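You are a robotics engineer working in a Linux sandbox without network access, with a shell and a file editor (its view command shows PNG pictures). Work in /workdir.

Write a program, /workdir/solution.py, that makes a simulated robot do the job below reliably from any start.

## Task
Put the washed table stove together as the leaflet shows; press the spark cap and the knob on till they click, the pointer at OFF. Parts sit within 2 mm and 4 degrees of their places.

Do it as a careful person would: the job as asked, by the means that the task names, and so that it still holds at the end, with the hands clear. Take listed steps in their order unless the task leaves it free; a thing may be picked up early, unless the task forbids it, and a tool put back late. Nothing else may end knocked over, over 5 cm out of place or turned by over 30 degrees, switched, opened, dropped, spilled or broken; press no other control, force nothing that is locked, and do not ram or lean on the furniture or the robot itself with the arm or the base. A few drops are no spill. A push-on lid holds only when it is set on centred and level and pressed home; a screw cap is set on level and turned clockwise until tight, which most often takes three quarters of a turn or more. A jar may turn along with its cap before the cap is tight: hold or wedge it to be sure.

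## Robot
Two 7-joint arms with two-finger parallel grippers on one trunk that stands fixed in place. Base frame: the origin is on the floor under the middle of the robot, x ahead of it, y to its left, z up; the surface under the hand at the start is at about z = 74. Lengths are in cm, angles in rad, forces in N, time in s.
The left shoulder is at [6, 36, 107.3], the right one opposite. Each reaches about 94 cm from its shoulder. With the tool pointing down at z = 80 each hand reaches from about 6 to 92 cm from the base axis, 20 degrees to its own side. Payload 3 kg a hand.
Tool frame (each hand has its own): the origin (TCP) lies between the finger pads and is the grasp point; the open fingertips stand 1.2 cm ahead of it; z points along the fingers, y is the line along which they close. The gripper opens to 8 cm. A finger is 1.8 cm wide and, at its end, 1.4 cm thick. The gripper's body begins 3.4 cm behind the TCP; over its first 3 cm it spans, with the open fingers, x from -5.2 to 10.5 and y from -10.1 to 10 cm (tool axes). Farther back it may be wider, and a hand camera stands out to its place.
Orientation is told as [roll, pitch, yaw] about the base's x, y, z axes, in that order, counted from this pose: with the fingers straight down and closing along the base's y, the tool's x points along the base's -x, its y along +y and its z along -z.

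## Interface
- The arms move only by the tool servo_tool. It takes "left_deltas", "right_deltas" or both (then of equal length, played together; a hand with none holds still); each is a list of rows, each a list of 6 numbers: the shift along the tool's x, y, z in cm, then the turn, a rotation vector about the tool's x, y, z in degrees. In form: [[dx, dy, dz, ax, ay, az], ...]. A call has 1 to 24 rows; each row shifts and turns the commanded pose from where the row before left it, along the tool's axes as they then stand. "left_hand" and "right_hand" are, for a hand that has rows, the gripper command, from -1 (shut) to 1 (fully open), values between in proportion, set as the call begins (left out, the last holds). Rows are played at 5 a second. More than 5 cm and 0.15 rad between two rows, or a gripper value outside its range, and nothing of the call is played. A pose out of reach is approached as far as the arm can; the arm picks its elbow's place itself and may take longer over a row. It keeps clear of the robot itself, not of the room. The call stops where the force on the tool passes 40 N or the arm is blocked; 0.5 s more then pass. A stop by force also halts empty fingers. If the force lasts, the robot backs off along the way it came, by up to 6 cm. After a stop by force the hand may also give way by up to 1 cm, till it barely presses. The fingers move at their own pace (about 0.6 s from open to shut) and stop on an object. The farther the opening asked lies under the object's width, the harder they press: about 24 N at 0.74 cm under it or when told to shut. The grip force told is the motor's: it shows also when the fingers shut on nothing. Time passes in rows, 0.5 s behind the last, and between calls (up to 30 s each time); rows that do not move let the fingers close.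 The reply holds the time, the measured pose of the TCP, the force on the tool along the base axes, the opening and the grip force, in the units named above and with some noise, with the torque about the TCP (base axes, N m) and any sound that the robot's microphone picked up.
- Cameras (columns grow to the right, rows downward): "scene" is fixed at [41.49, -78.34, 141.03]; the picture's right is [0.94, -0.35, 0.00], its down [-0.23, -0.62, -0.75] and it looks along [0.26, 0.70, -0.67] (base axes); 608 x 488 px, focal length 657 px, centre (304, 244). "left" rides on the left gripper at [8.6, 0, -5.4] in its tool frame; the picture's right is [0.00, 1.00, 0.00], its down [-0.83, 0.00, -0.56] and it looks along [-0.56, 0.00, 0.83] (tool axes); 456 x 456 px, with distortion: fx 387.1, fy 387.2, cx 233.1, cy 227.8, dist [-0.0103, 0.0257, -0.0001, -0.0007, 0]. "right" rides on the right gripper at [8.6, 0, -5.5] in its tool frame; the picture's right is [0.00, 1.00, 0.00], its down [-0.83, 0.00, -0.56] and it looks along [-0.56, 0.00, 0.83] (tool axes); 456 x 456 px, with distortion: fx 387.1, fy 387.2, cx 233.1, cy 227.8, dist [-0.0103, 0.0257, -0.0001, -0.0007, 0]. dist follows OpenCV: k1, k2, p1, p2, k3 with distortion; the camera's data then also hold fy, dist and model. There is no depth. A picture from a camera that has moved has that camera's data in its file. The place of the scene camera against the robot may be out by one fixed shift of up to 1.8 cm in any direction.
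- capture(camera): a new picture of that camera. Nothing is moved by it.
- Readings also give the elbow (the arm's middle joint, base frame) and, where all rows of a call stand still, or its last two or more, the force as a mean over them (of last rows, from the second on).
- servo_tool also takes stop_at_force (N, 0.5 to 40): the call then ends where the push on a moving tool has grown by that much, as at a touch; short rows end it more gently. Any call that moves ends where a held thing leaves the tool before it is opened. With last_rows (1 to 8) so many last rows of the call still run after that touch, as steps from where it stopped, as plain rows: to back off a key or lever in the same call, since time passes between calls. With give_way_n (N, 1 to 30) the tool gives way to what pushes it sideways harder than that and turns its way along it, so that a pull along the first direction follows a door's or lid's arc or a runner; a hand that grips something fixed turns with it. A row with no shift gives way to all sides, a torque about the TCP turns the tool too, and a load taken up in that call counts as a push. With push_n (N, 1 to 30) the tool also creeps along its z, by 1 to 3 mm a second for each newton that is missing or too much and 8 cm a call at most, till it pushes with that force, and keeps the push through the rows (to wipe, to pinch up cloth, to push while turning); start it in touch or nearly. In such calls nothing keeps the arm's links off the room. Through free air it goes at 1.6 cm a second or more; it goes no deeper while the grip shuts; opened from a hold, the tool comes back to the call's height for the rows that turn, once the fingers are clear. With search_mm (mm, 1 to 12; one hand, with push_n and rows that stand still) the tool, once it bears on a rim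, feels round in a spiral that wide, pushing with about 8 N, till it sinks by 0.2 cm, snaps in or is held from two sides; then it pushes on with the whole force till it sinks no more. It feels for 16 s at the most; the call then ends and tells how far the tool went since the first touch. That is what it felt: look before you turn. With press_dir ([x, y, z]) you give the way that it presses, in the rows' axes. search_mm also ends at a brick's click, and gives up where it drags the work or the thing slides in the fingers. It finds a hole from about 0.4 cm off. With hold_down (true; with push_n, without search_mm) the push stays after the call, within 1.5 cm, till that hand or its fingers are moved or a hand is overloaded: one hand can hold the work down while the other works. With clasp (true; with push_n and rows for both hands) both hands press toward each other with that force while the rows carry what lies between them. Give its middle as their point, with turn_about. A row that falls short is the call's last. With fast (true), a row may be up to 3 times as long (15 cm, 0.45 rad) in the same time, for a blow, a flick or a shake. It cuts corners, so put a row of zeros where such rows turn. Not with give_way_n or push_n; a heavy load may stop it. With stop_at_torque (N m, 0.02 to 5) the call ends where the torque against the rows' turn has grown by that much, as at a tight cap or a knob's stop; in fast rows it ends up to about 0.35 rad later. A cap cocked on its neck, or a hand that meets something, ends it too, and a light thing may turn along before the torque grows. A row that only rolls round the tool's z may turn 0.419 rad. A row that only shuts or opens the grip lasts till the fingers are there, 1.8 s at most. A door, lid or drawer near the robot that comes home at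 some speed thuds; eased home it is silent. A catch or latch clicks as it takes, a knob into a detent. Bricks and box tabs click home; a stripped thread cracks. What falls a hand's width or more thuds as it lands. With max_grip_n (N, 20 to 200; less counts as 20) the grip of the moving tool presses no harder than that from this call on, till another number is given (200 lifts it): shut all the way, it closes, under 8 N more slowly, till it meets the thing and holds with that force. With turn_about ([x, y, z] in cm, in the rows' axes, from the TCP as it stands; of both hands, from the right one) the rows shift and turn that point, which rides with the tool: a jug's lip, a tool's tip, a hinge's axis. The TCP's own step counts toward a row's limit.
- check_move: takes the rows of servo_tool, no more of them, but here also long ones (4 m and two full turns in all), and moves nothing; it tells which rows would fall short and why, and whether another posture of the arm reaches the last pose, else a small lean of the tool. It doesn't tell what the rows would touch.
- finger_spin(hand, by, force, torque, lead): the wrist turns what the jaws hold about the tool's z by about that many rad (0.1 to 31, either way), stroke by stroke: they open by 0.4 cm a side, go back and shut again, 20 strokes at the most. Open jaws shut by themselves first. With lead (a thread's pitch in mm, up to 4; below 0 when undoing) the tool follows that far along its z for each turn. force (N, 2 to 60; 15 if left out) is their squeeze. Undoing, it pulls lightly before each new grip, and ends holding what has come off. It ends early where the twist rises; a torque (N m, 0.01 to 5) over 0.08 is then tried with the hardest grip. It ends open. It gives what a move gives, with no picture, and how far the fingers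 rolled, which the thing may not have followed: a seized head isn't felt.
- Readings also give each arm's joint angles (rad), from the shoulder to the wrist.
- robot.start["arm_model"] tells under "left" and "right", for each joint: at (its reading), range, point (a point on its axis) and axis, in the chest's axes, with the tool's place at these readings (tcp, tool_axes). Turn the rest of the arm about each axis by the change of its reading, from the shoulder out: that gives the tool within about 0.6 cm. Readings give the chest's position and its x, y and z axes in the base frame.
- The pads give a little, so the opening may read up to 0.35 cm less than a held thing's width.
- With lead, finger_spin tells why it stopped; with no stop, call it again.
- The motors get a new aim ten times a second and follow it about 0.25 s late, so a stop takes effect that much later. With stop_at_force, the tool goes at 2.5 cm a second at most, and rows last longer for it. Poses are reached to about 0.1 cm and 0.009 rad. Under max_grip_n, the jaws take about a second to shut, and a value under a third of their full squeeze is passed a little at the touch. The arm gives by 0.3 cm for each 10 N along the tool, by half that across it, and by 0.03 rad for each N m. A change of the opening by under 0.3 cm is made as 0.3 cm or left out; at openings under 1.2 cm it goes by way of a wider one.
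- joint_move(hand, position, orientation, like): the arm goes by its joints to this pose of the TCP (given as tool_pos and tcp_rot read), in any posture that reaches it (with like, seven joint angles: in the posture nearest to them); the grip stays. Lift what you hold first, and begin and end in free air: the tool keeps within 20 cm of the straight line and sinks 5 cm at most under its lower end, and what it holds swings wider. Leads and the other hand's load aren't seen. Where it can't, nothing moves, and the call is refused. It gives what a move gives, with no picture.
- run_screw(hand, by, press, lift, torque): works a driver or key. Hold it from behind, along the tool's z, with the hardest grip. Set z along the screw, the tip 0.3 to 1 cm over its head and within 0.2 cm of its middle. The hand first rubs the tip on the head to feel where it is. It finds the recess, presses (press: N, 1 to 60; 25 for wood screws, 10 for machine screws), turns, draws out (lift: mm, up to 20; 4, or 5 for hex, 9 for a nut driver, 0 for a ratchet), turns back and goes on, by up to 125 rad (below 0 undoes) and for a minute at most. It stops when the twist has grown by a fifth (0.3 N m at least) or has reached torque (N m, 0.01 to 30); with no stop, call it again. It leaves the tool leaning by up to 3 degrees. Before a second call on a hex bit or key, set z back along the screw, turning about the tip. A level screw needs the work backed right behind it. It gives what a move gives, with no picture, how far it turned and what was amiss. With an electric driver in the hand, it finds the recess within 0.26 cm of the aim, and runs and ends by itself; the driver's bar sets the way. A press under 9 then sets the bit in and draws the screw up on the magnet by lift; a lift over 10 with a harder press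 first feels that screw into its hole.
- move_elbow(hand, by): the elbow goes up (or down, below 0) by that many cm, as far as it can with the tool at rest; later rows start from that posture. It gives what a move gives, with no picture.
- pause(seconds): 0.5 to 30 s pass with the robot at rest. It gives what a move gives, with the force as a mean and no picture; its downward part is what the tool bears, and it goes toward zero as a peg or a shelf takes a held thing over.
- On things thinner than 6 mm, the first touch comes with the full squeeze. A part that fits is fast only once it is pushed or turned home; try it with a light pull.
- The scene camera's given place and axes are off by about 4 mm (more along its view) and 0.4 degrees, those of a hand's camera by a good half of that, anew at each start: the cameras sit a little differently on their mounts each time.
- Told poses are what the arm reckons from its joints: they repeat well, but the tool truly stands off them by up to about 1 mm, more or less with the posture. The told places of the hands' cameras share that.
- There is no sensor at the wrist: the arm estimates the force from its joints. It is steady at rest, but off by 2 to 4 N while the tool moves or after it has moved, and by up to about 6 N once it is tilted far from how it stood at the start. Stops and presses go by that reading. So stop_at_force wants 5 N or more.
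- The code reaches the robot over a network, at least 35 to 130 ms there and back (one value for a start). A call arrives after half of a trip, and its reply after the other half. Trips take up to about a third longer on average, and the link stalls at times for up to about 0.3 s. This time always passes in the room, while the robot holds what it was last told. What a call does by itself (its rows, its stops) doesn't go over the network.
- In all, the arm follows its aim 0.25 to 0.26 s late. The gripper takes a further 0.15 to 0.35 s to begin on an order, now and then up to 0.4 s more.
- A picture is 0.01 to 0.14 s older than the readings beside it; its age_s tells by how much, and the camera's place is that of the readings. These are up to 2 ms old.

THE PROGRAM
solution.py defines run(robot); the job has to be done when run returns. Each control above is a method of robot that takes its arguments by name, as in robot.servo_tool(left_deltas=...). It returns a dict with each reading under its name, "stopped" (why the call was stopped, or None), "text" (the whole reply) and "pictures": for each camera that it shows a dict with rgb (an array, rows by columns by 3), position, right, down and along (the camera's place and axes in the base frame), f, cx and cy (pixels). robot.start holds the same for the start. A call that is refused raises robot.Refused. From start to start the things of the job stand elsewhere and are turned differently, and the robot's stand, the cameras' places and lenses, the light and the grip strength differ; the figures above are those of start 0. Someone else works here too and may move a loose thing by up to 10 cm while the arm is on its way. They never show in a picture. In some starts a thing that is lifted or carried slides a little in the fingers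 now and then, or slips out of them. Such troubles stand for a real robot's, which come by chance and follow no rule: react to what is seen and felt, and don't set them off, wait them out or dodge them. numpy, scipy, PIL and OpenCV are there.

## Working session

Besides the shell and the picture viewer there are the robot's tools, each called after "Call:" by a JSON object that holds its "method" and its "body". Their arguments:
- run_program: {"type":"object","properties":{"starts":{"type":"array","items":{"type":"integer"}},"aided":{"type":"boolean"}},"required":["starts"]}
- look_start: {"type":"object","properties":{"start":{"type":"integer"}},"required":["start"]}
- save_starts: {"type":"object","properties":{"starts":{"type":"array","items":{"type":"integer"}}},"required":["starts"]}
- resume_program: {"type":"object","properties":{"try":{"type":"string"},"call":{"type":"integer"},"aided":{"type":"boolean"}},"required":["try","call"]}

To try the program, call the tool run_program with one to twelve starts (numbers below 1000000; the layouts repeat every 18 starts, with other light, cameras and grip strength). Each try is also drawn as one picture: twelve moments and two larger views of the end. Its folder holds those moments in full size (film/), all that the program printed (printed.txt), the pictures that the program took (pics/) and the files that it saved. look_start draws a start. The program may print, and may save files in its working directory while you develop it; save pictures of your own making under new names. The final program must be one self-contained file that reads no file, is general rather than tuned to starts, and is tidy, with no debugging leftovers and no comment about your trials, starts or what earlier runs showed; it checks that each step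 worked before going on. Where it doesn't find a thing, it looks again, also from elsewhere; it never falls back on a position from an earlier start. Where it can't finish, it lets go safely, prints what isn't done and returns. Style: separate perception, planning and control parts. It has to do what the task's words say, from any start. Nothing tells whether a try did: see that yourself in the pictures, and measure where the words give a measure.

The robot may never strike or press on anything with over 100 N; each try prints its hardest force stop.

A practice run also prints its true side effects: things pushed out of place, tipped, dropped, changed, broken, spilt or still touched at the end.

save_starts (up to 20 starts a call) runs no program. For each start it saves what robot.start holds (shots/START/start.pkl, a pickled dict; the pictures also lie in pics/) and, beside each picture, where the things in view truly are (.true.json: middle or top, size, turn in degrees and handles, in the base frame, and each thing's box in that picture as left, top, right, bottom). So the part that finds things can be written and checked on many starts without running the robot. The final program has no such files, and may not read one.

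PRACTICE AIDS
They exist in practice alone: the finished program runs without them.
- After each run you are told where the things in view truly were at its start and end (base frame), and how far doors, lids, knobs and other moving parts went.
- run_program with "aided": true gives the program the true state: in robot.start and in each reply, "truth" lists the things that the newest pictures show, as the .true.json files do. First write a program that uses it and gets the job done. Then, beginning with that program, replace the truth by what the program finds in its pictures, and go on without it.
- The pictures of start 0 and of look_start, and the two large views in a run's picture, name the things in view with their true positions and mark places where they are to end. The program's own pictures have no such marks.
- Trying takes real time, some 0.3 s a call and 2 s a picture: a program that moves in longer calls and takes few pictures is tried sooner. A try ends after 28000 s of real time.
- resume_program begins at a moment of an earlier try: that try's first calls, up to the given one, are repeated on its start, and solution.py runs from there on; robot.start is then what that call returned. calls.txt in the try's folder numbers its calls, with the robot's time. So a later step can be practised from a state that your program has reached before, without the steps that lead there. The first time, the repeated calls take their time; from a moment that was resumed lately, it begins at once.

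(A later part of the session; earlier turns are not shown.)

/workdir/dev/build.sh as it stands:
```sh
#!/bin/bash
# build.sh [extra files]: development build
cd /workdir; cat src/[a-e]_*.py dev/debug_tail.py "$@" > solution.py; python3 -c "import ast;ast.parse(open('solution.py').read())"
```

```bash
cd /workdir && sed -n 1,330p src/e_control.py
```

```text
# ======================================================================================
# Control
# ======================================================================================

OFF_CENTRE = 0.12   # a part farther than this off the burner's axis is slid back
OFF_TURN = 0.04     # a part turned by more than this is set on anew


class Unfinished(Exception):
    """The job cannot go on; the text says why."""


class Arm:
    """One arm with its gripper and camera."""
    GUARD = {"stop_at_force": 7}
    REST = [[0.0] * 6]

    def __init__(self, robot, side):
        self.robot, self.side = robot, side
        start, model = robot.start, robot.start["arm_model"][side]
        shoulder = np.array(start["chest position"]) + np.array(model["point"][0]) @ np.array(start["chest axes"])
        handedness = -np.sign(np.dot(model["axis"][-1], model["tool_axes"][2]))
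        self.reach = Reach(shoulder, tuple(sorted(handedness * np.array(model["range"][-1]))))
        self.joint_ranges = np.array(model["range"])
        self.clicks = 0
        self._read(start)
        self.first_posture = self.joints
        self.aim, self.asked = self.pose, self.opening
        self.mount = inverse(self.pose) @ camera_pose(start["pictures"][side])
        self.mount_error = np.eye(4)
        self.stove_error = np.eye(4)  # how far off this arm reckons the stove
        self.load = None              # the part in the hand and its pose in the tool's frame

    def _read(self, reply):
        turn = Rotation.from_euler("xyz", reply[f"{self.side}_tcp_rot"]).as_matrix()
        self.pose = pose_of(reply[f"{self.side}_tool_pos"], turn) @ FINGERS_DOWN
        self.opening, self.joints = reply[f"{self.side}_grip_width"], reply[f"{self.side}_joint angles"]
        self.clicks += any(word in line for line in reply["text"].splitlines() if line.startswith("heard")
                           for word in ("snap", "click"))

    def _servo(self, rows, **options):
        """Plays the rows; tells whether the tool followed them to their end."""
        for first in range(0, len(rows), 24):
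            reply = self.robot.servo_tool(**{f"{self.side}_deltas": rows[first:first + 24]}, **options)
            self._read(reply)
            if reply["stopped"]:
                self.check_grip()
                break
        else:
            if is_near(self.pose, self.aim, 1.0, 0.05):
                return True
        self.aim = self.pose
        return False

    def check_grip(self):
        """Notes it if the jaws have gone on to where they were told: then the part has left them."""
        if self.load and not self.load[0].grip.holds_at(self.opening):
            self._read(self.robot.pause(seconds=1.0))
            if abs(self.opening - self.asked) < 0.15:
                note("lost", self.load[0].name, self.pose[:3, 3], self.opening)
                self.load = None

    @property
    def cramped(self):
        """Whether a joint is at its limit, or the shoulder or the wrist has flipped over."""
        joints = np.array(self.joints)
        return np.abs(self.joint_ranges - joints[:, None]).min() < 0.05 or np.abs(joints[[0, 2, 4]]).max() > 2.2

    def swing(self, end):
        """Goes to the pose by the joints, into the posture in which the arm began, if it can; only for free air."""
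        angles = Rotation.from_matrix((end @ FINGERS_DOWN)[:3, :3]).as_euler("xyz")
        try:
            self._read(self.robot.joint_move(hand=self.side, position=end[:3, 3].tolist(),
                                             orientation=angles.tolist(), like=self.first_posture))
        except self.robot.Refused:
            return
        self.aim = self.pose

    def picture(self, data=None):
        data = data or self.robot.capture(camera=self.side)["pictures"][self.side]
        return Picture(data, camera_pose(data) @ inverse(self.mount), self.opening, self.mount_error)

    def follow(self, waypoints, stride=2.5, **options):
        """Moves the aim through the waypoints, with a halt at each so that no corner is cut."""
        rows = []
        for waypoint in waypoints:
            if np.abs(waypoint - self.aim).max() < 1e-3:
                continue
            rows += self.REST * bool(rows)
            for pose in self.reach.steps(self.aim, waypoint, stride):
                step, self.aim = inverse(self.aim) @ pose, pose
                rows.append([*step[:3, 3].tolist(), *np.degrees(turn_between(np.eye(4), step)).tolist()])
        return self._servo(rows, **options)

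    def aim_for(self, target, share=1.0):
        """The aim that makes up for that share of how far the tool stands off the target."""
        return nudged(self.aim, share * np.concatenate([target[:3, 3] - self.pose[:3, 3], turn_between(self.pose, target)]))

    def settle(self, target):
        """Comes as near to the target as the joints' friction allows, backing off a little for each new try."""
        for tolerance in np.linspace(0.03, 0.065, 7):
            miss = target[:3, 3] - self.pose[:3, 3]
            if np.hypot(*miss[:2]) < tolerance and is_near(self.pose, target, 0.15, 0.008):
                break
            aim = self.aim_for(target, 0.8)
            if not self.follow([shifted(aim, (0.2, 0.2, 0.3)), aim], 0.5, **self.GUARD):
                return False
        return True

    def lower(self, target, entry, exactly=False):
        """Comes down onto the target, lined up before the last stretch; tells whether it got there."""
        above = raised(target, entry + 0.3)
        if all(self.follow([self.aim_for(raised(above, height))], 0.5, **self.GUARD) for height in (0.5, 0)) \
                and (not exactly or self.settle(above)):
            self.follow([raised(self.aim, target[2, 3] - self.pose[2, 3])], 0.3, **self.GUARD)
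        return is_near(self.pose, target, 0.25, 0.05)

    def rise(self, height):
        self.follow([raised(self.aim, height)], 1.2)
        self.aim = self.pose

    def set_opening(self, opening):
        if abs(opening - self.asked) > 0.05:
            self.asked = opening
            self._servo(self.REST * 5, **{f"{self.side}_hand": opening / 4 - 1})

    def push_down(self, force):
        self._servo(self.REST * 8, push_n=force)
        self.aim = self.pose

    def slide(self, touch, shift, sink):
        """Bears on what lies under the fingertips at that pose, by aiming that much deeper, and slides it along."""
        if not self.lower(raised(touch, 0.4), 0):
            return
        self.follow([raised(self.aim, -0.9)], 0.1, stop_at_force=6)
        self.follow([raised(self.aim, -sink)], 0.1)
        goal = self.pose[:3, 3] + shift
        for _ in range(4):
            miss = (goal - self.pose[:3, 3]) * (1, 1, 0)
            if np.linalg.norm(miss) < 0.045 or not self.follow([shifted(self.aim, miss)], 0.5):
                break


class Fitter:
    """Keeps track of where everything is and fits the parts one by one."""

    def __init__(self, robot):
        self.robot = robot
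        self.arms = {side: Arm(robot, side) for side in ("left", "right")}
        self.reaches = {side: arm.reach for side, arm in self.arms.items()}
        self.busy = self.arms["left"]
        self.stove = self.leaflet = None
        self.far_edge = self.wall = None  # where the worktop ends, and the x that the hands stay short of
        self.loose = {}    # poses in the base frame
        self.fitted = {}   # poses in the stove's frame, of parts on or close to their seats
        self.cleared = []  # the places on the table from which parts were taken
        self.clicked = set()
        self.fallen = set()  # parts that may have tipped over or lie askew
        self.last_seen = None  # where to begin looking for parts that are missing

    # ----- what is known

    @property
    def floor(self):
        return floors_of(self.stove)[0]

    @property
    def missing(self):
        return [part for part in LEAFLET_ORDER if part not in self.loose and part not in self.fitted]

    def on_stove(self, but=None):
        return [(part.shape, pose) for part, pose in self.fitted.items() if part is not but]

    def things(self, but=None):
        return [(STOVE, self.stove), (LEAFLET, self.leaflet),
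                *[(shape, self.stove @ pose) for shape, pose in self.on_stove(but)],
                *[(part.shape, pose) for part, pose in self.loose.items() if part is not but]]

    def around(self, part):
        fitted = {other: self.stove @ pose for other, pose in self.fitted.items() if other is not SUPPORT}
        alike = [pose[:3, 3] for other, pose in {**self.loose, **fitted}.items()
                 if other is not part and other.colour == part.colour]
        return Surroundings(self.stove, self.things(part), alike)

    def room(self, but=None):
        return Room(self.floor, self.wall, self.things(but) + [(SILL, pose_of(self.leaflet[:3, 3]))])

    def release_pose(self, part):
        """Where in the stove's frame the part is to be let go: on the axis, as far as the part below allows."""
        pose = raised(part.home, part.fall + 0.1 * part.clicks)
        if part in RESTS_ON:
            astray = self.fitted[RESTS_ON[part]][:2, 3]
            pose[:2, 3] = astray - (0 if part.fall else np.clip(astray, -0.04, 0.04))
        return pose

    def faults(self, part):
        """What is amiss with the part, as far as the last pictures of it show."""
        if part not in self.fitted:
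            return {"not fitted"}
        pose = self.fitted[part]
        found = {"perched": is_perched(part, pose),
                 "turned": part.period and abs(wrapped(heading(pose) - heading(part.home), part.period)) > OFF_TURN,
                 "off centre": part in ((DISC, RING) if RING in self.fitted else (LARGE_CROWN,))
                 and np.hypot(*pose[:2, 3]) > OFF_CENTRE,
                 "not clicked": part.clicks and part not in self.clicked}
        return {fault for fault in found if found[fault]}

    # ----- getting about

    def route(self, arm, end, but=None):
        """Takes the hand to the pose by a free way; tells whether it got there."""
        load = arm.load
        way = plan_route(arm.reach, self.room(but), arm.aim, end, arm.opening, load)
        if way and arm.follow(way[0]) and arm.follow(way[1], 1.0, **arm.GUARD):
            return True
        note("route failed", arm.side, bool(way), arm.pose[:3, 3], end[:3, 3], arm.joints)
        if way and arm.load is load:
            arm.reach.missed.append(end)
        arm.follow([shifted(arm.aim, (-1, 0, 3))], 1.0, **arm.GUARD)
        return False

    def park(self, arm):
        """Takes the hand to its place of rest, and unwinds a cramped arm where there is room for it."""
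        rest, cramped = arm.reach.rest, arm.cramped
        for _ in range(6):
            arrived = is_near(arm.aim, rest, 1, 0.1) or self.route(arm, rest)
            if (cramped or arm.cramped) and arm.pose[0, 3] < self.leaflet[0, 3] - 20 and arm.pose[2, 3] > self.floor + 24:
                note("unwind", arm.side, arm.pose[:3, 3], arm.joints)
                arm.swing(rest)
            if arrived or is_near(arm.aim, rest, 1, 0.1):
                return
        raise Unfinished(f"the {arm.side} hand finds no free way back")

    def travel(self, arm, end, but=None):
        """As route, with the other arm out of the way."""
        self.busy = arm
        for other in self.arms.values():
            if other is not arm or arm.cramped:
                self.park(other)
        return self.route(arm, end, but)

    def look(self, arm, target, distance, turn=0.0, lean=0.0, roll=0.0):
        """A picture of the target from about that side, or None if the arm cannot get a view of it."""
        yaw = arm.reach.bearing(target) / 2 + turn
        attitudes = [(yaw + aside, lean + extra, share * roll) for share in (1, 0.5)
                     for extra in (0, 0.15, -0.15, 0.3, 0.5) for aside in (0, 0.4, -0.4)]
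        tool = plan_view(arm.reach, self.room(), np.asarray(target, float), distance, attitudes, arm.load)
        if not arm.load:
            arm.set_opening(8)
        return arm.picture() if tool is not None and self.travel(arm, tool) else None

    def nearer_arm(self, place):
        return min(self.arms.values(), key=lambda arm: np.linalg.norm(arm.reach.shoulder - place))

    # ----- finding things

    def survey(self):
        """Finds the stove, the leaflet and the parts, and how each camera sits on its hand."""
        pictures = [arm.picture(self.robot.start["pictures"][side]) for side, arm in self.arms.items()]
        found = find_stove(pictures, TABLE + PLATE_HEIGHT)
        for side, y in (("left", 18), ("right", -18), ("left", 8), ("right", -8), ("left", 40), ("right", -40)):
            if found and found.backing > 0.55 and found.count > 180:
                break
            arm, other = self.arms[side], self.arms["right" if side == "left" else "left"]
            other.follow([raised(other.reach.rest, 6)])
            arm.follow([hand_pose((45, y, 108), 0)])
            pictures.append(arm.picture())
            found = find_stove(pictures[-1:], TABLE + PLATE_HEIGHT)
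        else:
            raise Unfinished("the stove is not to be seen")
        self.stove = raised(found.pose, TABLE + PLATE_HEIGHT - found.pose[2, 3])
        self.leaflet = find_leaflet(pictures, self.stove).pose
        self.wall = self.leaflet[0, 3] + LEAFLET_DEPTH
        wide, stoves = [], []
        for arm in self.arms.values():
            self.stove = self.calibrate(arm)
            stoves.append(self.stove)
            side = np.sign(arm.reach.shoulder[1])
            wide += [self.look(arm, carry(self.stove, (x, side * y, -PLATE_HEIGHT)), 42) for x, y in ((9, 20), (-7, 26))]
        for arm, stove in zip(self.arms.values(), stoves):
            arm.stove_error = inverse(self.stove) @ stove
        wide = [picture for picture in wide if picture]
        leaflet = find_leaflet(wide, self.stove)
        note("leaflet", leaflet.pose[:3, 3], heading(leaflet.pose), leaflet.backing)
        self.leaflet = leaflet.pose
        self.loose = find_parts(LEAFLET_ORDER, wide, self.floor, self.things(), {})
        self.wall = self.far_edge = find_far_edge(wide, self.leaflet, self.things())
        self.last_seen = carry(self.stove, (-19, 3, 0))

    def calibrate(self, arm):
        """Works out from several views how the camera sits on the hand; gives the stove's pose."""
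        views = ((-5, 0, 27), (-3, -4, 17, 1.1), (1, 0, 18, 0, 0.35), (-3, 4, 17, -1.1), (-9, 0, 20, 0, -0.15, 0.3))
        pictures = [self.look(arm, carry(self.stove, (x, y, 0)), *view) for x, y, *view in views]
        pictures = [picture for picture in pictures if picture]
        if len(pictures) > 2:
            found, arm.mount_error = calibrate(pictures, self.stove)
            note("calibrated", arm.side, found.pose[:3, 3], turn_between(np.eye(4), found.pose), found.backing,
                 arm.mount_error[:3, 3], turn_between(np.eye(4), arm.mount_error), len(pictures))
            if found.backing > BORNE_OUT:
                return found.pose
        raise Unfinished("the stove cannot be made out from near by")

    def search(self):
        """Looks for the missing parts where one was last seen, and from there on all over the table."""
        near = np.array([*self.last_seen[:2], floor_at(self.stove, self.last_seen) or self.floor])
        self.search_fallen(near)
        spots = [carry(self.stove, (x, y, -PLATE_HEIGHT)) for x in (-14, 1, 16) for y in (-32, -17, 0, 17, 34)]
        spots.sort(key=lambda spot: np.linalg.norm((spot - near)[:2]))
        for spot, distance in [(near, 28)] + [(spot, 36) for spot in spots]:
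            picture = self.missing and self.look(self.nearer_arm(spot), spot, distance)
            if picture:
                self.spot(picture)
        self.search_fallen(self.stove[:3, 3])
        if self.missing:
            raise Unfinished(f"the {self.missing[0].name} is not to be found")

    def search_fallen(self, near):
        """Looks from several sides for parts that fell near that place."""
        pictures = []
        for turn in (0.5, -0.5, 1.3, -1.3):
            parts = [part for part in self.missing if part in self.fallen]
            picture = parts and self.look(self.nearer_arm(near), near, 27, turn, -0.15)
            pictures = [picture] + pictures[:1] if picture else pictures
            for part in parts if picture and len(pictures) > 1 else ():
                pose = find_dropped(part, pictures, near, self.around(part))
                if pose is not None:
                    self.loose[part] = pose
```

```bash
cd /workdir && sed -n 331,640p src/e_control.py
```

```text
    def spot(self, picture):
        """Notes where the picture shows missing parts, on the table or on the stove's plate."""
        for floor in floors_of(self.stove):
            standing = [part for part in self.missing if not (part.tilts and part in self.fallen)]
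            found = find_parts(standing, [picture], floor, self.things(), self.loose) if standing else {}
            self.loose.update({part: pose for part, pose in found.items() if self.around(part).is_on_floor(pose[:3, 3])})
            for part in found: note("spotted", part.name, part.middle(found[part]), part in self.loose)
            for part in [part for part in self.missing if part not in standing]:
                found = best_of(fits_on_floor(part, picture, floor, self.around(part)))
                if found and found.backing > 0.55:
                    self.loose[part] = found.pose
                    note("spotted", part.name, part.middle(found.pose), tilt_of(found.pose), found.backing)

    def lose_sight(self, part, place, fallen=False):
        self.loose.pop(part, None)
        self.last_seen = place
        if fallen:
            self.fallen.add(part)

    def stove_in(self, arm, picture, extra=()):
        """The stove's pose as this near picture shows it; None if it is not where it was."""
        stove = self.stove @ arm.stove_error
        found = sight_stove(picture.within(stove), self.on_stove() + [(shape, inverse(stove) @ pose) for shape, pose in extra])
        note("stove", found.pose[:3, 3], heading(found.pose), found.backing, found.count)
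        if found.count < 60:
            return stove
        return stove @ found.pose if found.backing > 0.33 else None

    def find_stove_again(self, arm):
        """Looks whether the stove has shifted; while the pan support hides its sockets, it is taken to stand still."""
        for x in (-4, -10, 2):
            picture = self.look(arm, carry(self.stove, (x, 0, 0)), 32)
            found = picture and find_stove([picture], self.stove[2, 3])
            if found and found.backing > 0.35:
                pose = fit(STOVE, raised(found.pose, self.stove[2, 3] - found.pose[2, 3]), [picture], SLIDING).pose
                self.stove = pose @ inverse(arm.stove_error)
                note("stove again", self.stove[:3, 3], heading(self.stove), found.backing)
                return

    def measure(self, arm, picture, parts):
        """Notes how the parts lie at their seats; tells whether the picture shows them all."""
        stove = self.stove_in(arm, picture, [(part.shape, self.stove @ part.home) for part in parts])
        if stove is None:
            return False
        view, seen = picture.within(stove), True
        for part in parts:
            pose = sight_seated(part, view, [(STOVE, np.eye(4))] + self.on_stove(part))
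            if pose is None:
                seen = False
            else:
                self.fitted[part] = pose
        return seen

    def inspect(self, arm, parts, from_here=True):
        """Measures the parts at their seats, if need be from several sides; forgets those that are not there."""
        if from_here and self.measure(arm, arm.picture(), parts):
            return
        target = carry(self.stove, np.mean([part.seat for part in parts], axis=0))
        for turn in (0, 0.9, -0.9):
            picture = self.look(arm, target, 19, turn)
            if picture and self.measure(arm, picture, parts):
                return
        self.find_stove_again(arm)
        picture = self.look(arm, carry(self.stove, parts[0].seat), 19)
        for part in parts:
            if not (picture and self.measure(arm, picture, [part])):
                self.fitted.pop(part, None)
                self.lose_sight(part, carry(self.stove, part.seat), fallen=True)

    # ----- handling parts

    def hover(self, arm, part, tool):
        """Goes to the pose over a loose part; gives the part's pose as seen from there, or None if it has moved."""
        pose = self.loose[part]
        arrived = self.travel(arm, tool)
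        picture = arm.picture()
        seen = sight_loose(part, pose, picture, self.around(part), part in self.fallen)
        if seen is None:
            self.lose_sight(part, pose[:3, 3])
            self.spot(picture)
            return None
        self.loose[part] = seen
        if not arrived:
            self.doubt_surroundings(part)
        return seen if arrived and np.linalg.norm(part.middle(seen) - part.middle(pose)) < 1 else None

    def doubt_surroundings(self, part):
        """Something was in the hand's way: the parts around are to be looked for anew."""
        place = self.loose[part][:3, 3]
        for other, pose in list(self.loose.items()):
            if np.linalg.norm(pose[:3, 3] - place) < 20 and pose[2, 3] < self.floor + PLATE_HEIGHT - 1:
                self.lose_sight(other, place, fallen=other is part)

    def take(self, arm, part, grasp):
        """Picks the part up; tells whether it is then in the hand."""
        grip, pose = part.grip, self.loose[part]
        arm.set_opening(grip.ready)
        seen = self.hover(arm, part, raised(pose @ grasp, hover_height(part)))
        if seen is None or not is_near(seen, pose, np.inf, 0.15 if part.period else np.inf) \
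                or seen[:3, 2] @ pose[:3, 2] < np.cos(0.12):
            return False
        tool = seen @ grasp if part is SUPPORT else shifted(pose @ grasp, part.middle(seen) - part.middle(pose))
        if arm.lower(tool, part.height - grip.tip):
            arm.set_opening(grip.hold)
            note("grip", part.name, arm.pose[:3, 3] - tool[:3, 3], arm.opening)
            if grip.holds_at(arm.opening) or (part.has_tipped(seen) and arm.opening > 1):
                in_hand = inverse(arm.pose) @ seen
                in_hand[1, 3] = inverse(grasp)[1, 3]
                arm.load = (part, in_hand)
                if part.lowest(seen) < self.floor + 0.5:
                    self.cleared.append(pose_of((*part.middle(seen)[:2], self.floor)))
                del self.loose[part]
                arm.rise(2.5)
                return True
            arm.set_opening(grip.ready)
        arm.follow([raised(tool, hover_height(part))], 1.2)
        self.doubt_surroundings(part)
        return False

    def sight_load(self, arm, picture):
        """Notes how the part lies in the hand; tells whether it is seen there."""
        arm.check_grip()
        seen = sight_held(*arm.load, picture) if arm.load else None
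        if seen is not None:
            arm.load = (arm.load[0], seen)
        return seen is not None

    def put_on_seat(self, arm, part):
        """Carries the held part over its seat, lowers it and lets go; tells whether that worked."""
        if not self.sight_load(arm, arm.picture()):
            return False
        for _ in range(6):
            if not arm.load:
                break
            in_hand = arm.load[1]
            tool, _ = plan_setting(arm.reach, self.room(), part, in_hand, self.stove @ self.release_pose(part))
            if tool is None:
                break
            arrived = self.travel(arm, raised(tool, SEAT_HOVER - part.fall))
            picture = arm.picture()
            if not self.sight_load(arm, picture):
                break
            stove = self.stove_in(arm, picture, [(part.shape, picture.tool @ arm.load[1])])
            if stove is None:
                self.find_stove_again(arm)
            elif arrived and is_near(arm.load[1], in_hand, 0.3, 0.05):
                tool = lined_up(tool, arm.load[1], stove @ self.release_pose(part), part.period)
                arm.lower(tool, part.entry, exactly=True)
                arrived = is_near(arm.pose, tool, part.entry - 0.3 if part.clicks else 0.25, 0.05)
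                note("set", part.name, arrived, arm.pose[:3, 3] - tool[:3, 3], turn_between(tool, arm.pose))
                if arrived:
                    self.let_go(arm, part)
                    return True
                arm.follow([raised(tool, SEAT_HOVER - part.fall)], 1.2)
        return False

    def let_go(self, arm, part):
        arm.load = None
        arm.set_opening(part.grip.free)
        arm.rise(SEAT_HOVER)

    def put_back(self, arm):
        """Sets the held part down, as upright as may be, where it or another part lay on the table."""
        part = arm.load[0]
        for tool in itertools.islice(plan_put_downs(arm.reach, self.room(), *arm.load, self.cleared[::-1]), 6):
            if self.travel(arm, raised(tool, SEAT_HOVER)):
                if arm.follow([raised(tool, 0.6)], 0.6, **arm.GUARD):
                    arm.follow([arm.aim_for(tool)], 0.2, **arm.GUARD)
                note("putback", part.name, tool[:3, 3], arm.reach.attitude(tool), arm.pose[:3, 3] - tool[:3, 3])
                if is_near(arm.pose, tool, 1.2, 0.1):
                    self.let_go(arm, part)
                else:
                    arm.rise(SEAT_HOVER)
            if not arm.load:
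                return
        raise Unfinished(f"there is no place to set the {part.name} down")

    def draw_aside(self, part):
        """Draws a part that no hand can get around to an opener place, with one fingertip."""
        pose = self.loose[part]
        shifts = [shift for shift in DRAWS
                  if floor_at(self.stove, pose[:3, 3] + 1.5 * shift) == floor_at(self.stove, pose[:3, 3])]
        choice = plan_draw(self.reaches, self.room(part), part, pose, shifts)
        if choice is None:
            if self.wall > self.far_edge:
                raise Unfinished(f"no hand can get at the {part.name}")
            self.wall += WALL_GAP
            return
        side, tool, shift = choice
        arm = self.arms[side]
        note("draw", part.name, arm.side, arm.reach.attitude(tool), shift)
        arm.set_opening(8)
        seen = self.hover(arm, part, raised(tool, HOVER))
        if seen is not None:
            tool = shifted(tool, part.middle(seen) - part.middle(pose))
            arm.slide(tool, shift, 0.35)
            self.loose[part] = shifted(seen, (arm.pose - tool)[:3, 3] * (1, 1, 0))
            arm.rise(HOVER)

    def bring(self, part):
        """Takes the loose part to its seat; one that has tipped over is first stood up on the table."""
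        pose, room, seat = self.loose[part], self.room(part), self.stove @ self.release_pose(part)
        tipped = part.has_tipped(pose)
        choice = plan_righting(self.reaches, room, part, pose) if tipped else plan_grasp(self.reaches, room, part, pose, seat)
        if choice is None:
            self.draw_aside(part)
            return
        arm = self.arms[choice[0]]
        note("plan", part.name, arm.side, arm.reach.attitude(pose @ choice[1]))
        if not self.take(arm, part, choice[1]):
            return
        clicks = arm.clicks
        seated = not tipped and self.put_on_seat(arm, part)
        if arm.load:
            self.put_back(arm)
        self.lose_sight(part, arm.pose[:3, 3], fallen=not seated)
        if seated or np.linalg.norm((arm.pose - seat)[:2, 3]) < part.grip.offset + 3:
            if part.clicks and arm.clicks > clicks:
                self.clicked.add(part)
            self.fitted[part] = part.home
            self.inspect(arm, [part, DISC] if part is RING else [part])

    def over_top(self, part):
        """Takes a hand over a part on the stove; gives its arm and the pose at which its fingertips rest on it."""
        choice = plan_touch(self.reaches, self.busy.side, self.room(part), part, self.stove @ self.fitted[part])
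        if choice is None:
            raise Unfinished(f"the fingers cannot get at the {part.name}")
        side, tool, opening = choice
        arm = self.arms[side]
        arm.set_opening(opening)
        if not self.travel(arm, raised(tool, HOVER)):
            raise Unfinished(f"the hand cannot get over the {part.name}")
        return arm, self.stove @ arm.stove_error @ inverse(self.stove) @ tool

    def ease_in(self, part):
        """Slides the part toward the burner's axis: a little past it if it has yet to drop into its seat."""
        astray = self.fitted[part][:3, 3] * (1, 1, 0)
        shift = -astray - 0.1 * unit(astray) * is_perched(part, self.fitted[part])
        arm, touch = self.over_top(part)
        arm.slide(touch, self.stove[:3, :3] @ shift, 0.15)
        note("eased", part.name, shift, arm.pose[:3, 3] - touch[:3, 3])
        arm.rise(SEAT_HOVER)
        self.inspect(arm, [RING, DISC] if RING in self.fitted else [part])

    def press(self, part):
        """Presses the part on with the shut fingertips until it clicks."""
        arm, touch = self.over_top(part)
        clicks = arm.clicks
        arm.lower(touch, 0.2)
        for force in (9, 16, 22, 27, 32):
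            if force < 25 or arm.clicks == clicks:
                arm.push_down(force)
                note("push", force, arm.pose[:3, 3] - touch[:3, 3], arm.clicks > clicks)
        if arm.clicks > clicks:
            self.clicked.add(part)
        arm.rise(SEAT_HOVER)
        self.inspect(arm, [part])

    def fit_part(self, part):
        """Works on the part until the pictures show no fault in it."""
        for _ in range(24):
            faults = self.faults(part)
            note("faults", part.name, faults)
            if not faults:
                return
            if self.missing:
                self.search()
            elif part in self.loose:
                self.bring(part)
            elif faults == {"off centre"} or part.fall:
                self.ease_in(part)
            elif faults == {"not clicked"}:
                self.press(part)
            else:
                self.loose[part] = self.stove @ self.fitted.pop(part)
                self.fallen.discard(part)
                self.clicked.discard(part)
        raise Unfinished(f"the {part.name} does not go home")

    def assemble(self):
        self.survey()
        for part in LEAFLET_ORDER:
            self.fit_part(part)
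            if part is RING:
                self.fit_part(DISC)
        self.inspect(self.nearer_arm(self.stove[:3, 3]), [SUPPORT, RING, DISC], from_here=False)
        for part in LEAFLET_ORDER:
            self.fit_part(part)

    def leave(self):
        """Sets down what is held and takes both hands clear."""
        for arm in self.arms.values():
            if arm.load:
                self.put_back(arm)
        if self.leaflet is not None:
            arm = self.nearer_arm(self.stove[:3, 3])
            if not self.look(arm, self.stove[:3, 3], 38):
                for arm in self.arms.values():
                    self.park(arm)


def run(robot):
    fitter = Fitter(robot)
    for stage in (fitter.assemble, fitter.leave):
        try:
            stage()
        except (Unfinished, robot.Refused) as reason:
            print("Stopped:", reason)
    undone = [f"{part.name} ({', '.join(sorted(fitter.faults(part)))})" for part in LEAFLET_ORDER if fitter.faults(part)]
    print("Not done: " + "; ".join(undone) if undone else "The stove is put together.")
```

```bash
cd /workdir && cat dev/hook_flip.py && cat dev/s2.sh && cat dev/s1.py && bash dev/build.sh dev/hook_flip.py && echo built
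```

```text
def _tip(self, part):
    global righting_lean
    pose, room = self.loose[part], self.room(part)
    middle, options = carry(pose, (part.height + part.grip.tip) / 2 * UP), []
    yaws = YAWS if not 0.5 < tilt_of(pose) < 3 else np.arctan2(pose[1, 2], pose[0, 2]) + np.array([0, np.pi])
    for side, yaw, (lean, then) in itertools.product(self.reaches, yaws, (TURNING_OVER[::-1],) if part in (DISC, BEZEL) else (LEAN_LIMITS, LEAN_LIMITS[::-1])):
        tool = hand_pose(middle, yaw, lean)
        tool = raised(tool, max(part.lowest(pose) + 0.2 + fingertip_depth(lean) - middle[2], 0))
        in_hand = inverse(tool) @ pose
        options.append((self.reaches[side].effort(tool) + 50 * (np.pi - tilt_of(hand_pose(0, 0, then) @ in_hand)), (side, inverse(in_hand), then)))
    around = room.handling(part.shape, pose)
    choice = easiest(options, lambda c: crowding(around, pose @ c[1], part.grip.ready, hover_height(part)))[0]
    note("SABOTAGE", part.name, choice and (choice[0], self.reaches[choice[0]].attitude(pose @ choice[1])))
    if not choice: return
    arm = self.arms[choice[0]]
    if self.take(arm, part, choice[1]):
        keep = righting_lean; righting_lean = lambda part, in_hand: choice[2]
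        try: arm.load and self.put_back(arm)
        finally: righting_lean = keep
        self.lose_sight(part, arm.pose[:3, 3], fallen=True)
    if self.missing: self.search()
    note("TIPPED", part.name, part.middle(self.loose[part]), tilt_of(self.loose[part]), [t for n, t in _state['truth'].items() if n.split()[-1] == part.name.split()[-1] and ('small' in n) == (part in (SMALL_CROWN, DISC))])


_fit_part0 = Fitter.fit_part
def _fit_part(self, part):
    for _ in range(_TIPS.pop(part, 0)):
        if self.missing: self.search()
        if part in self.loose: _tip(self, part)
    _fit_part0(self, part)
Fitter.fit_part = _fit_part
_TIPS = {SMALL_CROWN: 1, DISC: 1, BEZEL: 1, CAP: 1, KNOB: 1}
#!/bin/bash
for d in runs/$1*; do echo == $d; grep -E "SABO|TIPPED|TRUTH|UNFIN|putback|askew|dropped|rival|spotted|draw|eased|route|lost|thud" $d/notes.txt | sed -e 's/np.float64//g; s/array//g; s/  */ /g; s/\(\.[0-9][0-9]\)[0-9]*/\1/g' | cut -c1-${2:-170} | tail -${3:-40}; done
"""summary of runs: notable notes, moved things, final truth"""
import sys,glob,pickle,re,os,numpy as np
Z={'blue spill dish':79.7,'burner body':80.5,'small brass crown':82.0,'small flame disc':83.0,'large brass crown':81.4,'black flame ring':82.1,'pan support':82.0,'chrome bezel':79.3,'red spark cap':80.1,'stove knob':80.9}
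for d in sorted(glob.glob(f'/workdir/runs/{sys.argv[1]}*')):
    print('==',os.path.basename(d),open(d+'/printed.txt').read().strip()[-200:].replace('\n',' / '))
    L=open(d+'/notes.txt').read().splitlines() if os.path.exists(d+'/notes.txt') else []
    prev=''; last={}
    for l in L:
        m=re.match(r'\[(.*?)\] +(\w+) ?(.*)',l); 
        if not m: continue
        w,r=m.group(2),m.group(3); show=False
        nums=[float(x) for x in re.findall(r'-?\d+\.\d*(?:e-?\d+)?',r)]
        if w in('spotted','lost','route','draw','eased','tipped','unwind','putback','wall') or (w=='stove' and 'again' in r): show=True
        if w=='set' and ('False' in r or np.hypot(*nums[:2])>0.09): show=True
        if w=='faults' and re.search('perched|turned',r): show=True
        if w=='standing' and nums[4]<0.55: show=True
        if w=='held' and (nums[6]<0.6 or nums[-1]>nums[6]+0.07): show=True
        if w=='calibrated' and nums[6]<0.65: show=True
        if w=='stove' and 'again' not in r and (nums[4]<0.45 or np.hypot(*nums[:2])>0.15): show=True
        if w=='reply' and ('thud' in r or ('stopped' in r and 'as was asked' not in r) or max(abs(x) for x in nums[3:6])>36): show=True
        if w=='seated':
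            name=r.split(' [')[0]; last[name]=(np.hypot(*nums[:2]),nums[3],nums[4])
            if nums[4]<0.5: show=True
        if show: print('  ',re.sub(r' +',' ',l)[:190])
    print('   last seen:',' '.join(f"{k.split()[-1]}:{v[0]:.2f}"+(f"/{np.degrees((v[1]+np.pi/4)%(np.pi/2)-np.pi/4):.1f}" if k in('knob','pan support') else '') for k,v in last.items()),L[-1][:16] if L else '')
    if os.path.exists(d+'/log.pkl'):
        T={}
        for e in pickle.load(open(d+'/log.pkl','rb')):
            for n,t in e['truth'].items():
                c=np.array(t['centre'])
                if n in T and (n in Z or 'stove' in n) and abs(c[2]-T[n][2])<0.2 and np.linalg.norm(c-T[n])>1.5 and (c[2]<77.6 or n=='stove leaflet'): print('   moved',n,T[n],c,'call',e['call'])
                T[n]=c
built
```

Call:
{"method": "run_program", "body": {"starts": [82,85], "aided": true}}

```text
start 82: the program ran to its end; ended at 1089 s after 521 calls; force stops 1, the hardest at 43 N; side effects: none; picture: runs/032_start82/film.png
truly, at the start (base frame, cm): blue spill dish middle [64.9, -8.9, 74.7], turned -90.0 degrees; burner body middle [44.1, -7.4, 75.4], turned 47.0 degrees; small brass crown middle [45.7, 31.9, 75.0], turned 83.0 degrees; small flame disc middle [43.1, 38.4, 74.6], turned -156.0 degrees; large brass crown middle [49.7, -22.2, 74.7], turned 31.0 degrees; black flame ring middle [53.1, 47.5, 74.5], turned -10.0 degrees; pan support middle [60.5, 32.2, 77.0], turned 2.0 degrees; chrome bezel middle [64.3, -24.6, 74.3], turned -91.0 degrees; stove knob middle [71.4, -24.6, 75.1], turned 47.0 degrees; red spark cap middle [49.1, 39.1, 74.8], turned -85.0 degrees; table stove middle [58.5, 11.0, 77.5], turned -90.0 degrees; stove leaflet middle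 [81.4, 5.2, 88.7], turned -89.0 degrees; press handle middle [49.8, 59.3, 74.8], turned -180.0 degrees
truly, at the end (base frame, cm): blue spill dish middle [61.0, 11.0, 79.7], turned -92.0 degrees; burner body middle [61.0, 11.0, 80.5], turned 113.0 degrees; small brass crown middle [61.1, 11.0, 82.0], turned 114.0 degrees; small flame disc middle [61.0, 11.1, 83.0], turned 54.0 degrees; large brass crown middle [60.9, 10.9, 81.4], turned 32.0 degrees; black flame ring middle [60.9, 11.0, 82.1], turned -7.0 degrees; pan support middle [61.0, 11.1, 82.0], turned 0.0 degrees; chrome bezel middle [49.2, 5.8, 79.3], turned 148.0 degrees; stove knob middle [49.2, 5.8, 80.9], turned -91.0 degrees; red spark cap middle [49.0, 16.8, 80.1], turned 122.0 degrees; steel katori bowl middle [37.8, -43.5, 75.4], turned 90.0 degrees; steel katori bowl middle [37.8, -54.5, 75.4], turned 90.0 degrees; table stove middle [58.5, 11.0, 77.5], turned -90.0 degrees; coconut cham-cham middle [51.8, -47.3, 75.5], turned -180.0 degrees; coconut cham-cham middle [51.8, -52.8, 75.5], turned -180.0 degrees; sweets plate middle [51.8, -50.0, 74.8], turned 90.0 degrees
The stove is put together.

start 85: the program ran to its end; ended at 518 s after 216 calls; force stops 0; side effects: ts centre on the floor; picture: runs/032_start85/film.png
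truly, at the start (base frame, cm): blue spill dish middle [65.1, -12.1, 74.7], turned -91.0 degrees; burner body middle [44.1, -9.7, 75.4], turned 116.0 degrees; small brass crown middle [47.6, 34.6, 75.0], turned -90.0 degrees; small flame disc middle [50.4, 28.8, 74.6], turned -146.0 degrees; large brass crown middle [48.2, -22.6, 74.7], turned -167.0 degrees; black flame ring middle [50.5, 49.0, 74.5], turned 24.0 degrees; pan support middle [69.8, 39.2, 77.0], turned 34.0 degrees; chrome bezel middle [58.6, -24.7, 74.3], turned -91.0 degrees; stove knob middle [80.1, -22.7, 75.1], turned -133.0 degrees; red spark cap middle [47.7, 39.7, 74.8], turned -69.0 degrees; table stove middle [58.5, 11.0, 77.5], turned -90.0 degrees; stove leaflet middle [80.7, 4.0, 88.7], turned -92.0 degrees; press handle middle [49.8, 59.3, 74.8], turned -180.0 degrees
truly, at the end (base frame, cm): blue spill dish middle [61.0, 11.0, 79.7], turned -92.0 degrees; burner body middle [61.0, 11.1, 80.5], turned 161.0 degrees; small brass crown middle [61.0, 11.1, 82.0], turned 34.0 degrees; small flame disc middle [41.1, -29.3, 0.6], turned -55.0 degrees; large brass crown middle [48.2, -22.6, 74.7], turned -167.0 degrees; black flame ring middle [50.5, 49.0, 74.5], turned 24.0 degrees; pan support middle [69.8, 39.2, 77.0], turned 34.0 degrees; chrome bezel middle [58.6, -24.7, 74.3], turned -91.0 degrees; stove knob middle [41.1, -9.4, 76.0], turned -110.0 degrees; red spark cap middle [47.7, 39.7, 74.8], turned -69.0 degrees; steel katori bowl middle [37.8, -43.5, 75.4], turned 90.0 degrees; steel katori bowl middle [37.8, -54.5, 75.4], turned 90.0 degrees; table stove middle [58.5, 11.0, 77.5], turned -90.0 degrees; coconut cham-cham middle [51.8, -47.2, 75.5], turned -180.0 degrees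; coconut cham-cham middle [51.8, -52.7, 75.5], turned -180.0 degrees; sweets plate middle [51.8, -50.0, 74.8], turned 90.0 degrees
Stopped: no hand can get at the flame disc
Not done: flame disc (not fitted); large crown (not fitted); flame ring (not fitted); pan support (not fitted); bezel (not fitted); spark cap (not fitted); knob (not fitted)
```

```bash
cd /workdir && bash dev/s2.sh 032_start85 200 40; bash dev/s2.sh 032_start82 170 70
```

```text
== runs/032_start85
[161s c81 p24] SABOTAGE small crown ('left', (([-0.26, 0.45, 0. ]), (-2.61)))
[194s c95 p25] putback small crown [44.77 -9.82 75.79] (([ 0.22 , 0.82, -0. ]), (-0.26)) [-0.04 0.03 0.02]
[218s c105 p27] dropped small crown [41.49 -9.43 75.21] 0.79:0.77 [41.49 -9.43 75.21] 0.79:0.77 [41.48 -9.43 75.22] 0.77:0.73 5
[218s c105 p27] TIPPED small crown [41.49 -9.43 75.21] 0.78 [{'name': 'small brass crown', 'centre': [41.5, -9.5, 75.2], 'size': [3.3, 3.3, 2.0], 'yaw': 22.0, 'tilt': 45, 'foot_top_z': [73.3, 77.1]}]
[249s c117 p28] putback small crown [41.48 -9.43 75.63] (([-0.39, 0.67, 0. ]), (0.52)) [0.02 0.02 0.01]
[260s c124 p30] dropped small crown [41.52 -9.28 75.04] 0.00:0.78 [41.52 -9.28 75.04] 0.00:0.78 [41.52 -9.28 75.04] 0.00:0.78 8
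[312s c145 p34] SABOTAGE flame disc ('left', (([-0.50, 0.13, 0. ]), (-1.83)))
[348s c159 p35] putback flame disc [40.52 -9.7 78.68 ] (([ 0.34, -1.30, 0. ]), (-2.87)) [0.00 0.03 0.03 ]
[350s c160 p35] reply left [40.52 -9.66 78.71] [-0.9, 1.0, -0.9] 4.87 ['heard: thud']
[379s c170 p37] dropped flame disc [46.80 7.55 74.65] 0.00:0.44 [44.87 -1.45 75.36] 0.39:0.10 2
[389s c172 p38] dropped flame disc [ 46.67 -20.52 77.34] 0.39:0.27 [ 46.92 -20.31 77.00] 0.43:0.21 [46.57 -1.22 78.08] 0.22:0.16 3
[403s c174 p39] dropped flame disc 0
[418s c181 p42] spotted flame disc [ 58.07 -24.75 74.65] 3.14 0.86
[418s c181 p42] TIPPED flame disc [ 58.07 -24.75 74.65] 3.14 [{'name': 'small flame disc', 'centre': [41.1, -29.3, 0.6], 'size': [3.8, 3.8, 1.2], 'yaw': -55.0, 'tilt': 0, 'foot_top_z': [0.0, 1.2]}]
[435s c186 p43] rival [ 59.04 -24.71 74.04] 0.0 0.35
[447s c192 p45] dropped flame disc [ 79.32 -22.93 74.65] 3.14:0.55 [ 57.03 -23.56 76.33] 0.31:0.09 2
[483s c205 p46] putback flame disc [42.50 -9.71 78.68 ] (([ 0.34, 1.30, -0. ]), (-0.26)) [-0.01 0.03 0.08 ]
[496s c212 p48] dropped flame disc [46.86 2.51 74.65] 0.00:0.49 [46.81 2.03 74.65] 0.00:0.37 [41.07 -9.35 75.93] 0.28:0.24 6
== runs/032_start82
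[151s c71 p21] lost burner body [60.48 10.73 87.02] 0.0
[151s c71 p21] route failed left True [60.48 10.73 87.02] [60.95 11.04 87.08] [0.27, 0.44, 0.16, 2.02, -0.12, 0.69, 0.49]
[187s c96 p32] dropped burner body [57.76 8.07 80.86 ] 0.01:0.75 [57.76 8.07 80.86] 0.01:0.75 [57.86 7.93 80.54] 0.00:0.59 4
[215s c114 p36] SABOTAGE small crown None
[246s c134 p40] SABOTAGE flame disc ('left', (([ 0.52, -0. , 0. ]), (1.57)))
[278s c147 p41] putback flame disc [42.52 37.57 78.71] (([ 1.16, -0.67, 0. ]), (-2.09)) [ 0.05 -0.05 0.01]
[308s c158 p43] dropped flame disc [41.87 36.32 74.69] 3.14:0.76 [41.87 36.33 74.69] 3.14:0.75 [41.83 36.32 74.76] 3.10:0.72 6
[308s c158 p43] TIPPED flame disc [41.87 36.32 74.69] 3.14 [{'name': 'small flame disc', 'centre': [41.9, 36.2, 74.6], 'size': [3.8, 3.8, 1.2], 'yaw': -55.0, 'tilt': 180,
[340s c171 p44] putback flame disc [41.56 37.24 78.71] (([-1.30, -0.34, 0. ]), (1.83)) [-0.01 0.02 0.04]
[364s c182 p46] dropped flame disc [40.63 39.65 74.69] 0.00:0.80 [40.63 39.65 74.69] 0.00:0.80 [40.63 39.65 74.69] 0.00:0.80 6
[510s c260 p58] eased flame ring [ 0.11 0.07 -0. ] [ 0.04 0.20 -0.06 ]
[546s c283 p63] SABOTAGE bezel ('right', (([-0.36, -0.36, 0. ]), (-0.78)))
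[588s c298 p64] putback bezel [ 51.08 -22.10 78.71] (([0. , 1.35, 0. ]), (0.0)) [ 0.01 -0.00 0.00]
[601s c305 p66] dropped bezel [ 52.46 -21.99 74.4 ] 3.14:0.51 [ 52.46 -21.99 74.4 ] 3.14:0.51 [ 52.46 -21.99 74.4 ] 3.14:0.51 10
[601s c305 p66] TIPPED bezel [ 52.46 -21.99 74.4 ] 3.14 [{'name': 'chrome bezel', 'centre': [52.4, -22.0, 74.4], 'size': [5.2, 5.2, 0.7], 'yaw': -129.0, 'tilt': 180, 'foo
[650s c318 p67] putback bezel [ 52.42 -23.31 78.71] (([ 1.35, -0. , 0. ]), (-1.57)) [ 0.01 0.02 -0.00]
[676s c329 p69] dropped bezel [ 52.00 -25.90 74.4 ] 0.00:0.57 [ 52.00 -25.90 74.4 ] 0.00:0.57 [ 52.00 -25.90 74.4 ] 0.00:0.57 16
[732s c351 p73] SABOTAGE spark cap ('left', (([-0.50, -0.13, 0. ]), (-1.30)))
[770s c365 p74] putback spark cap [49.84 38.97 75.65] (([0. , 0.85, 0. ]), (1.11e-16)) [-0.02 -0.01 0.05]
[782s c372 p76] dropped spark cap [48.90 39.24 75.18] 1.57:0.71 [48.90 39.24 75.18] 1.57:0.71 [48.88 39.24 75.23] 1.58:0.67 4
[782s c372 p76] TIPPED spark cap [48.90 39.24 75.18] 1.57 [{'name': 'red spark cap', 'centre': [49.0, 39.2, 75.1], 'size': [2.2, 2.2, 1.6], 'yaw': -96.0, 'tilt': 90, 'foo
[816s c385 p77] putback spark cap [49.34 39.22 75.65] (([0. , 0.85, 0. ]), (0.0)) [-0.07 0.02 -0.00]
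[828s c392 p79] dropped spark cap [48.92 39.22 74.88] 0.00:0.78 [48.92 39.22 74.88] 0.00:0.78 [48.92 39.22 74.88] 0.00:0.78 8
[879s c424 p84] SABOTAGE knob ('right', (([ 0.45, -0.26, 0. ]), (1.04)))
[920s c438 p85] putback knob [ 52.56 -25.88 76.44] (([0. , 0.85, 0. ]), (-2.22e-16)) [0.03 0.00 0.00]
[932s c445 p87] dropped knob [ 52.33 -28.28 75.82 ] 1.57:0.62 [ 52.32 -28.28 75.83] 1.58:0.61 [ 52.22 -28.29 76.09] 1.57:0.57 7
[932s c445 p87] TIPPED knob [ 52.33 -28.28 75.82 ] 1.57 [{'name': 'stove knob', 'centre': [52.2, -28.3, 76.0], 'size': [4.0, 4.0, 2.2], 'yaw': 91.0, 'tilt': 90, 'foot_top
[971s c459 p88] putback knob [ 52.97 -28.26 75.88] (([0. , 0.85, 0. ]), (-2.22e-16)) [0.05 0.04 0.43]
[983s c466 p90] dropped knob [ 53.42 -28.40 75.16 ] 0.00:0.81 [ 53.42 -28.40 75.16 ] 0.00:0.81 [ 53.42 -28.40 75.16 ] 0.00:0.81 10
[1080s c516 p96] eased flame disc [-0.04 0.12 -0. ] [-0.01 0.12 -0.08]
```

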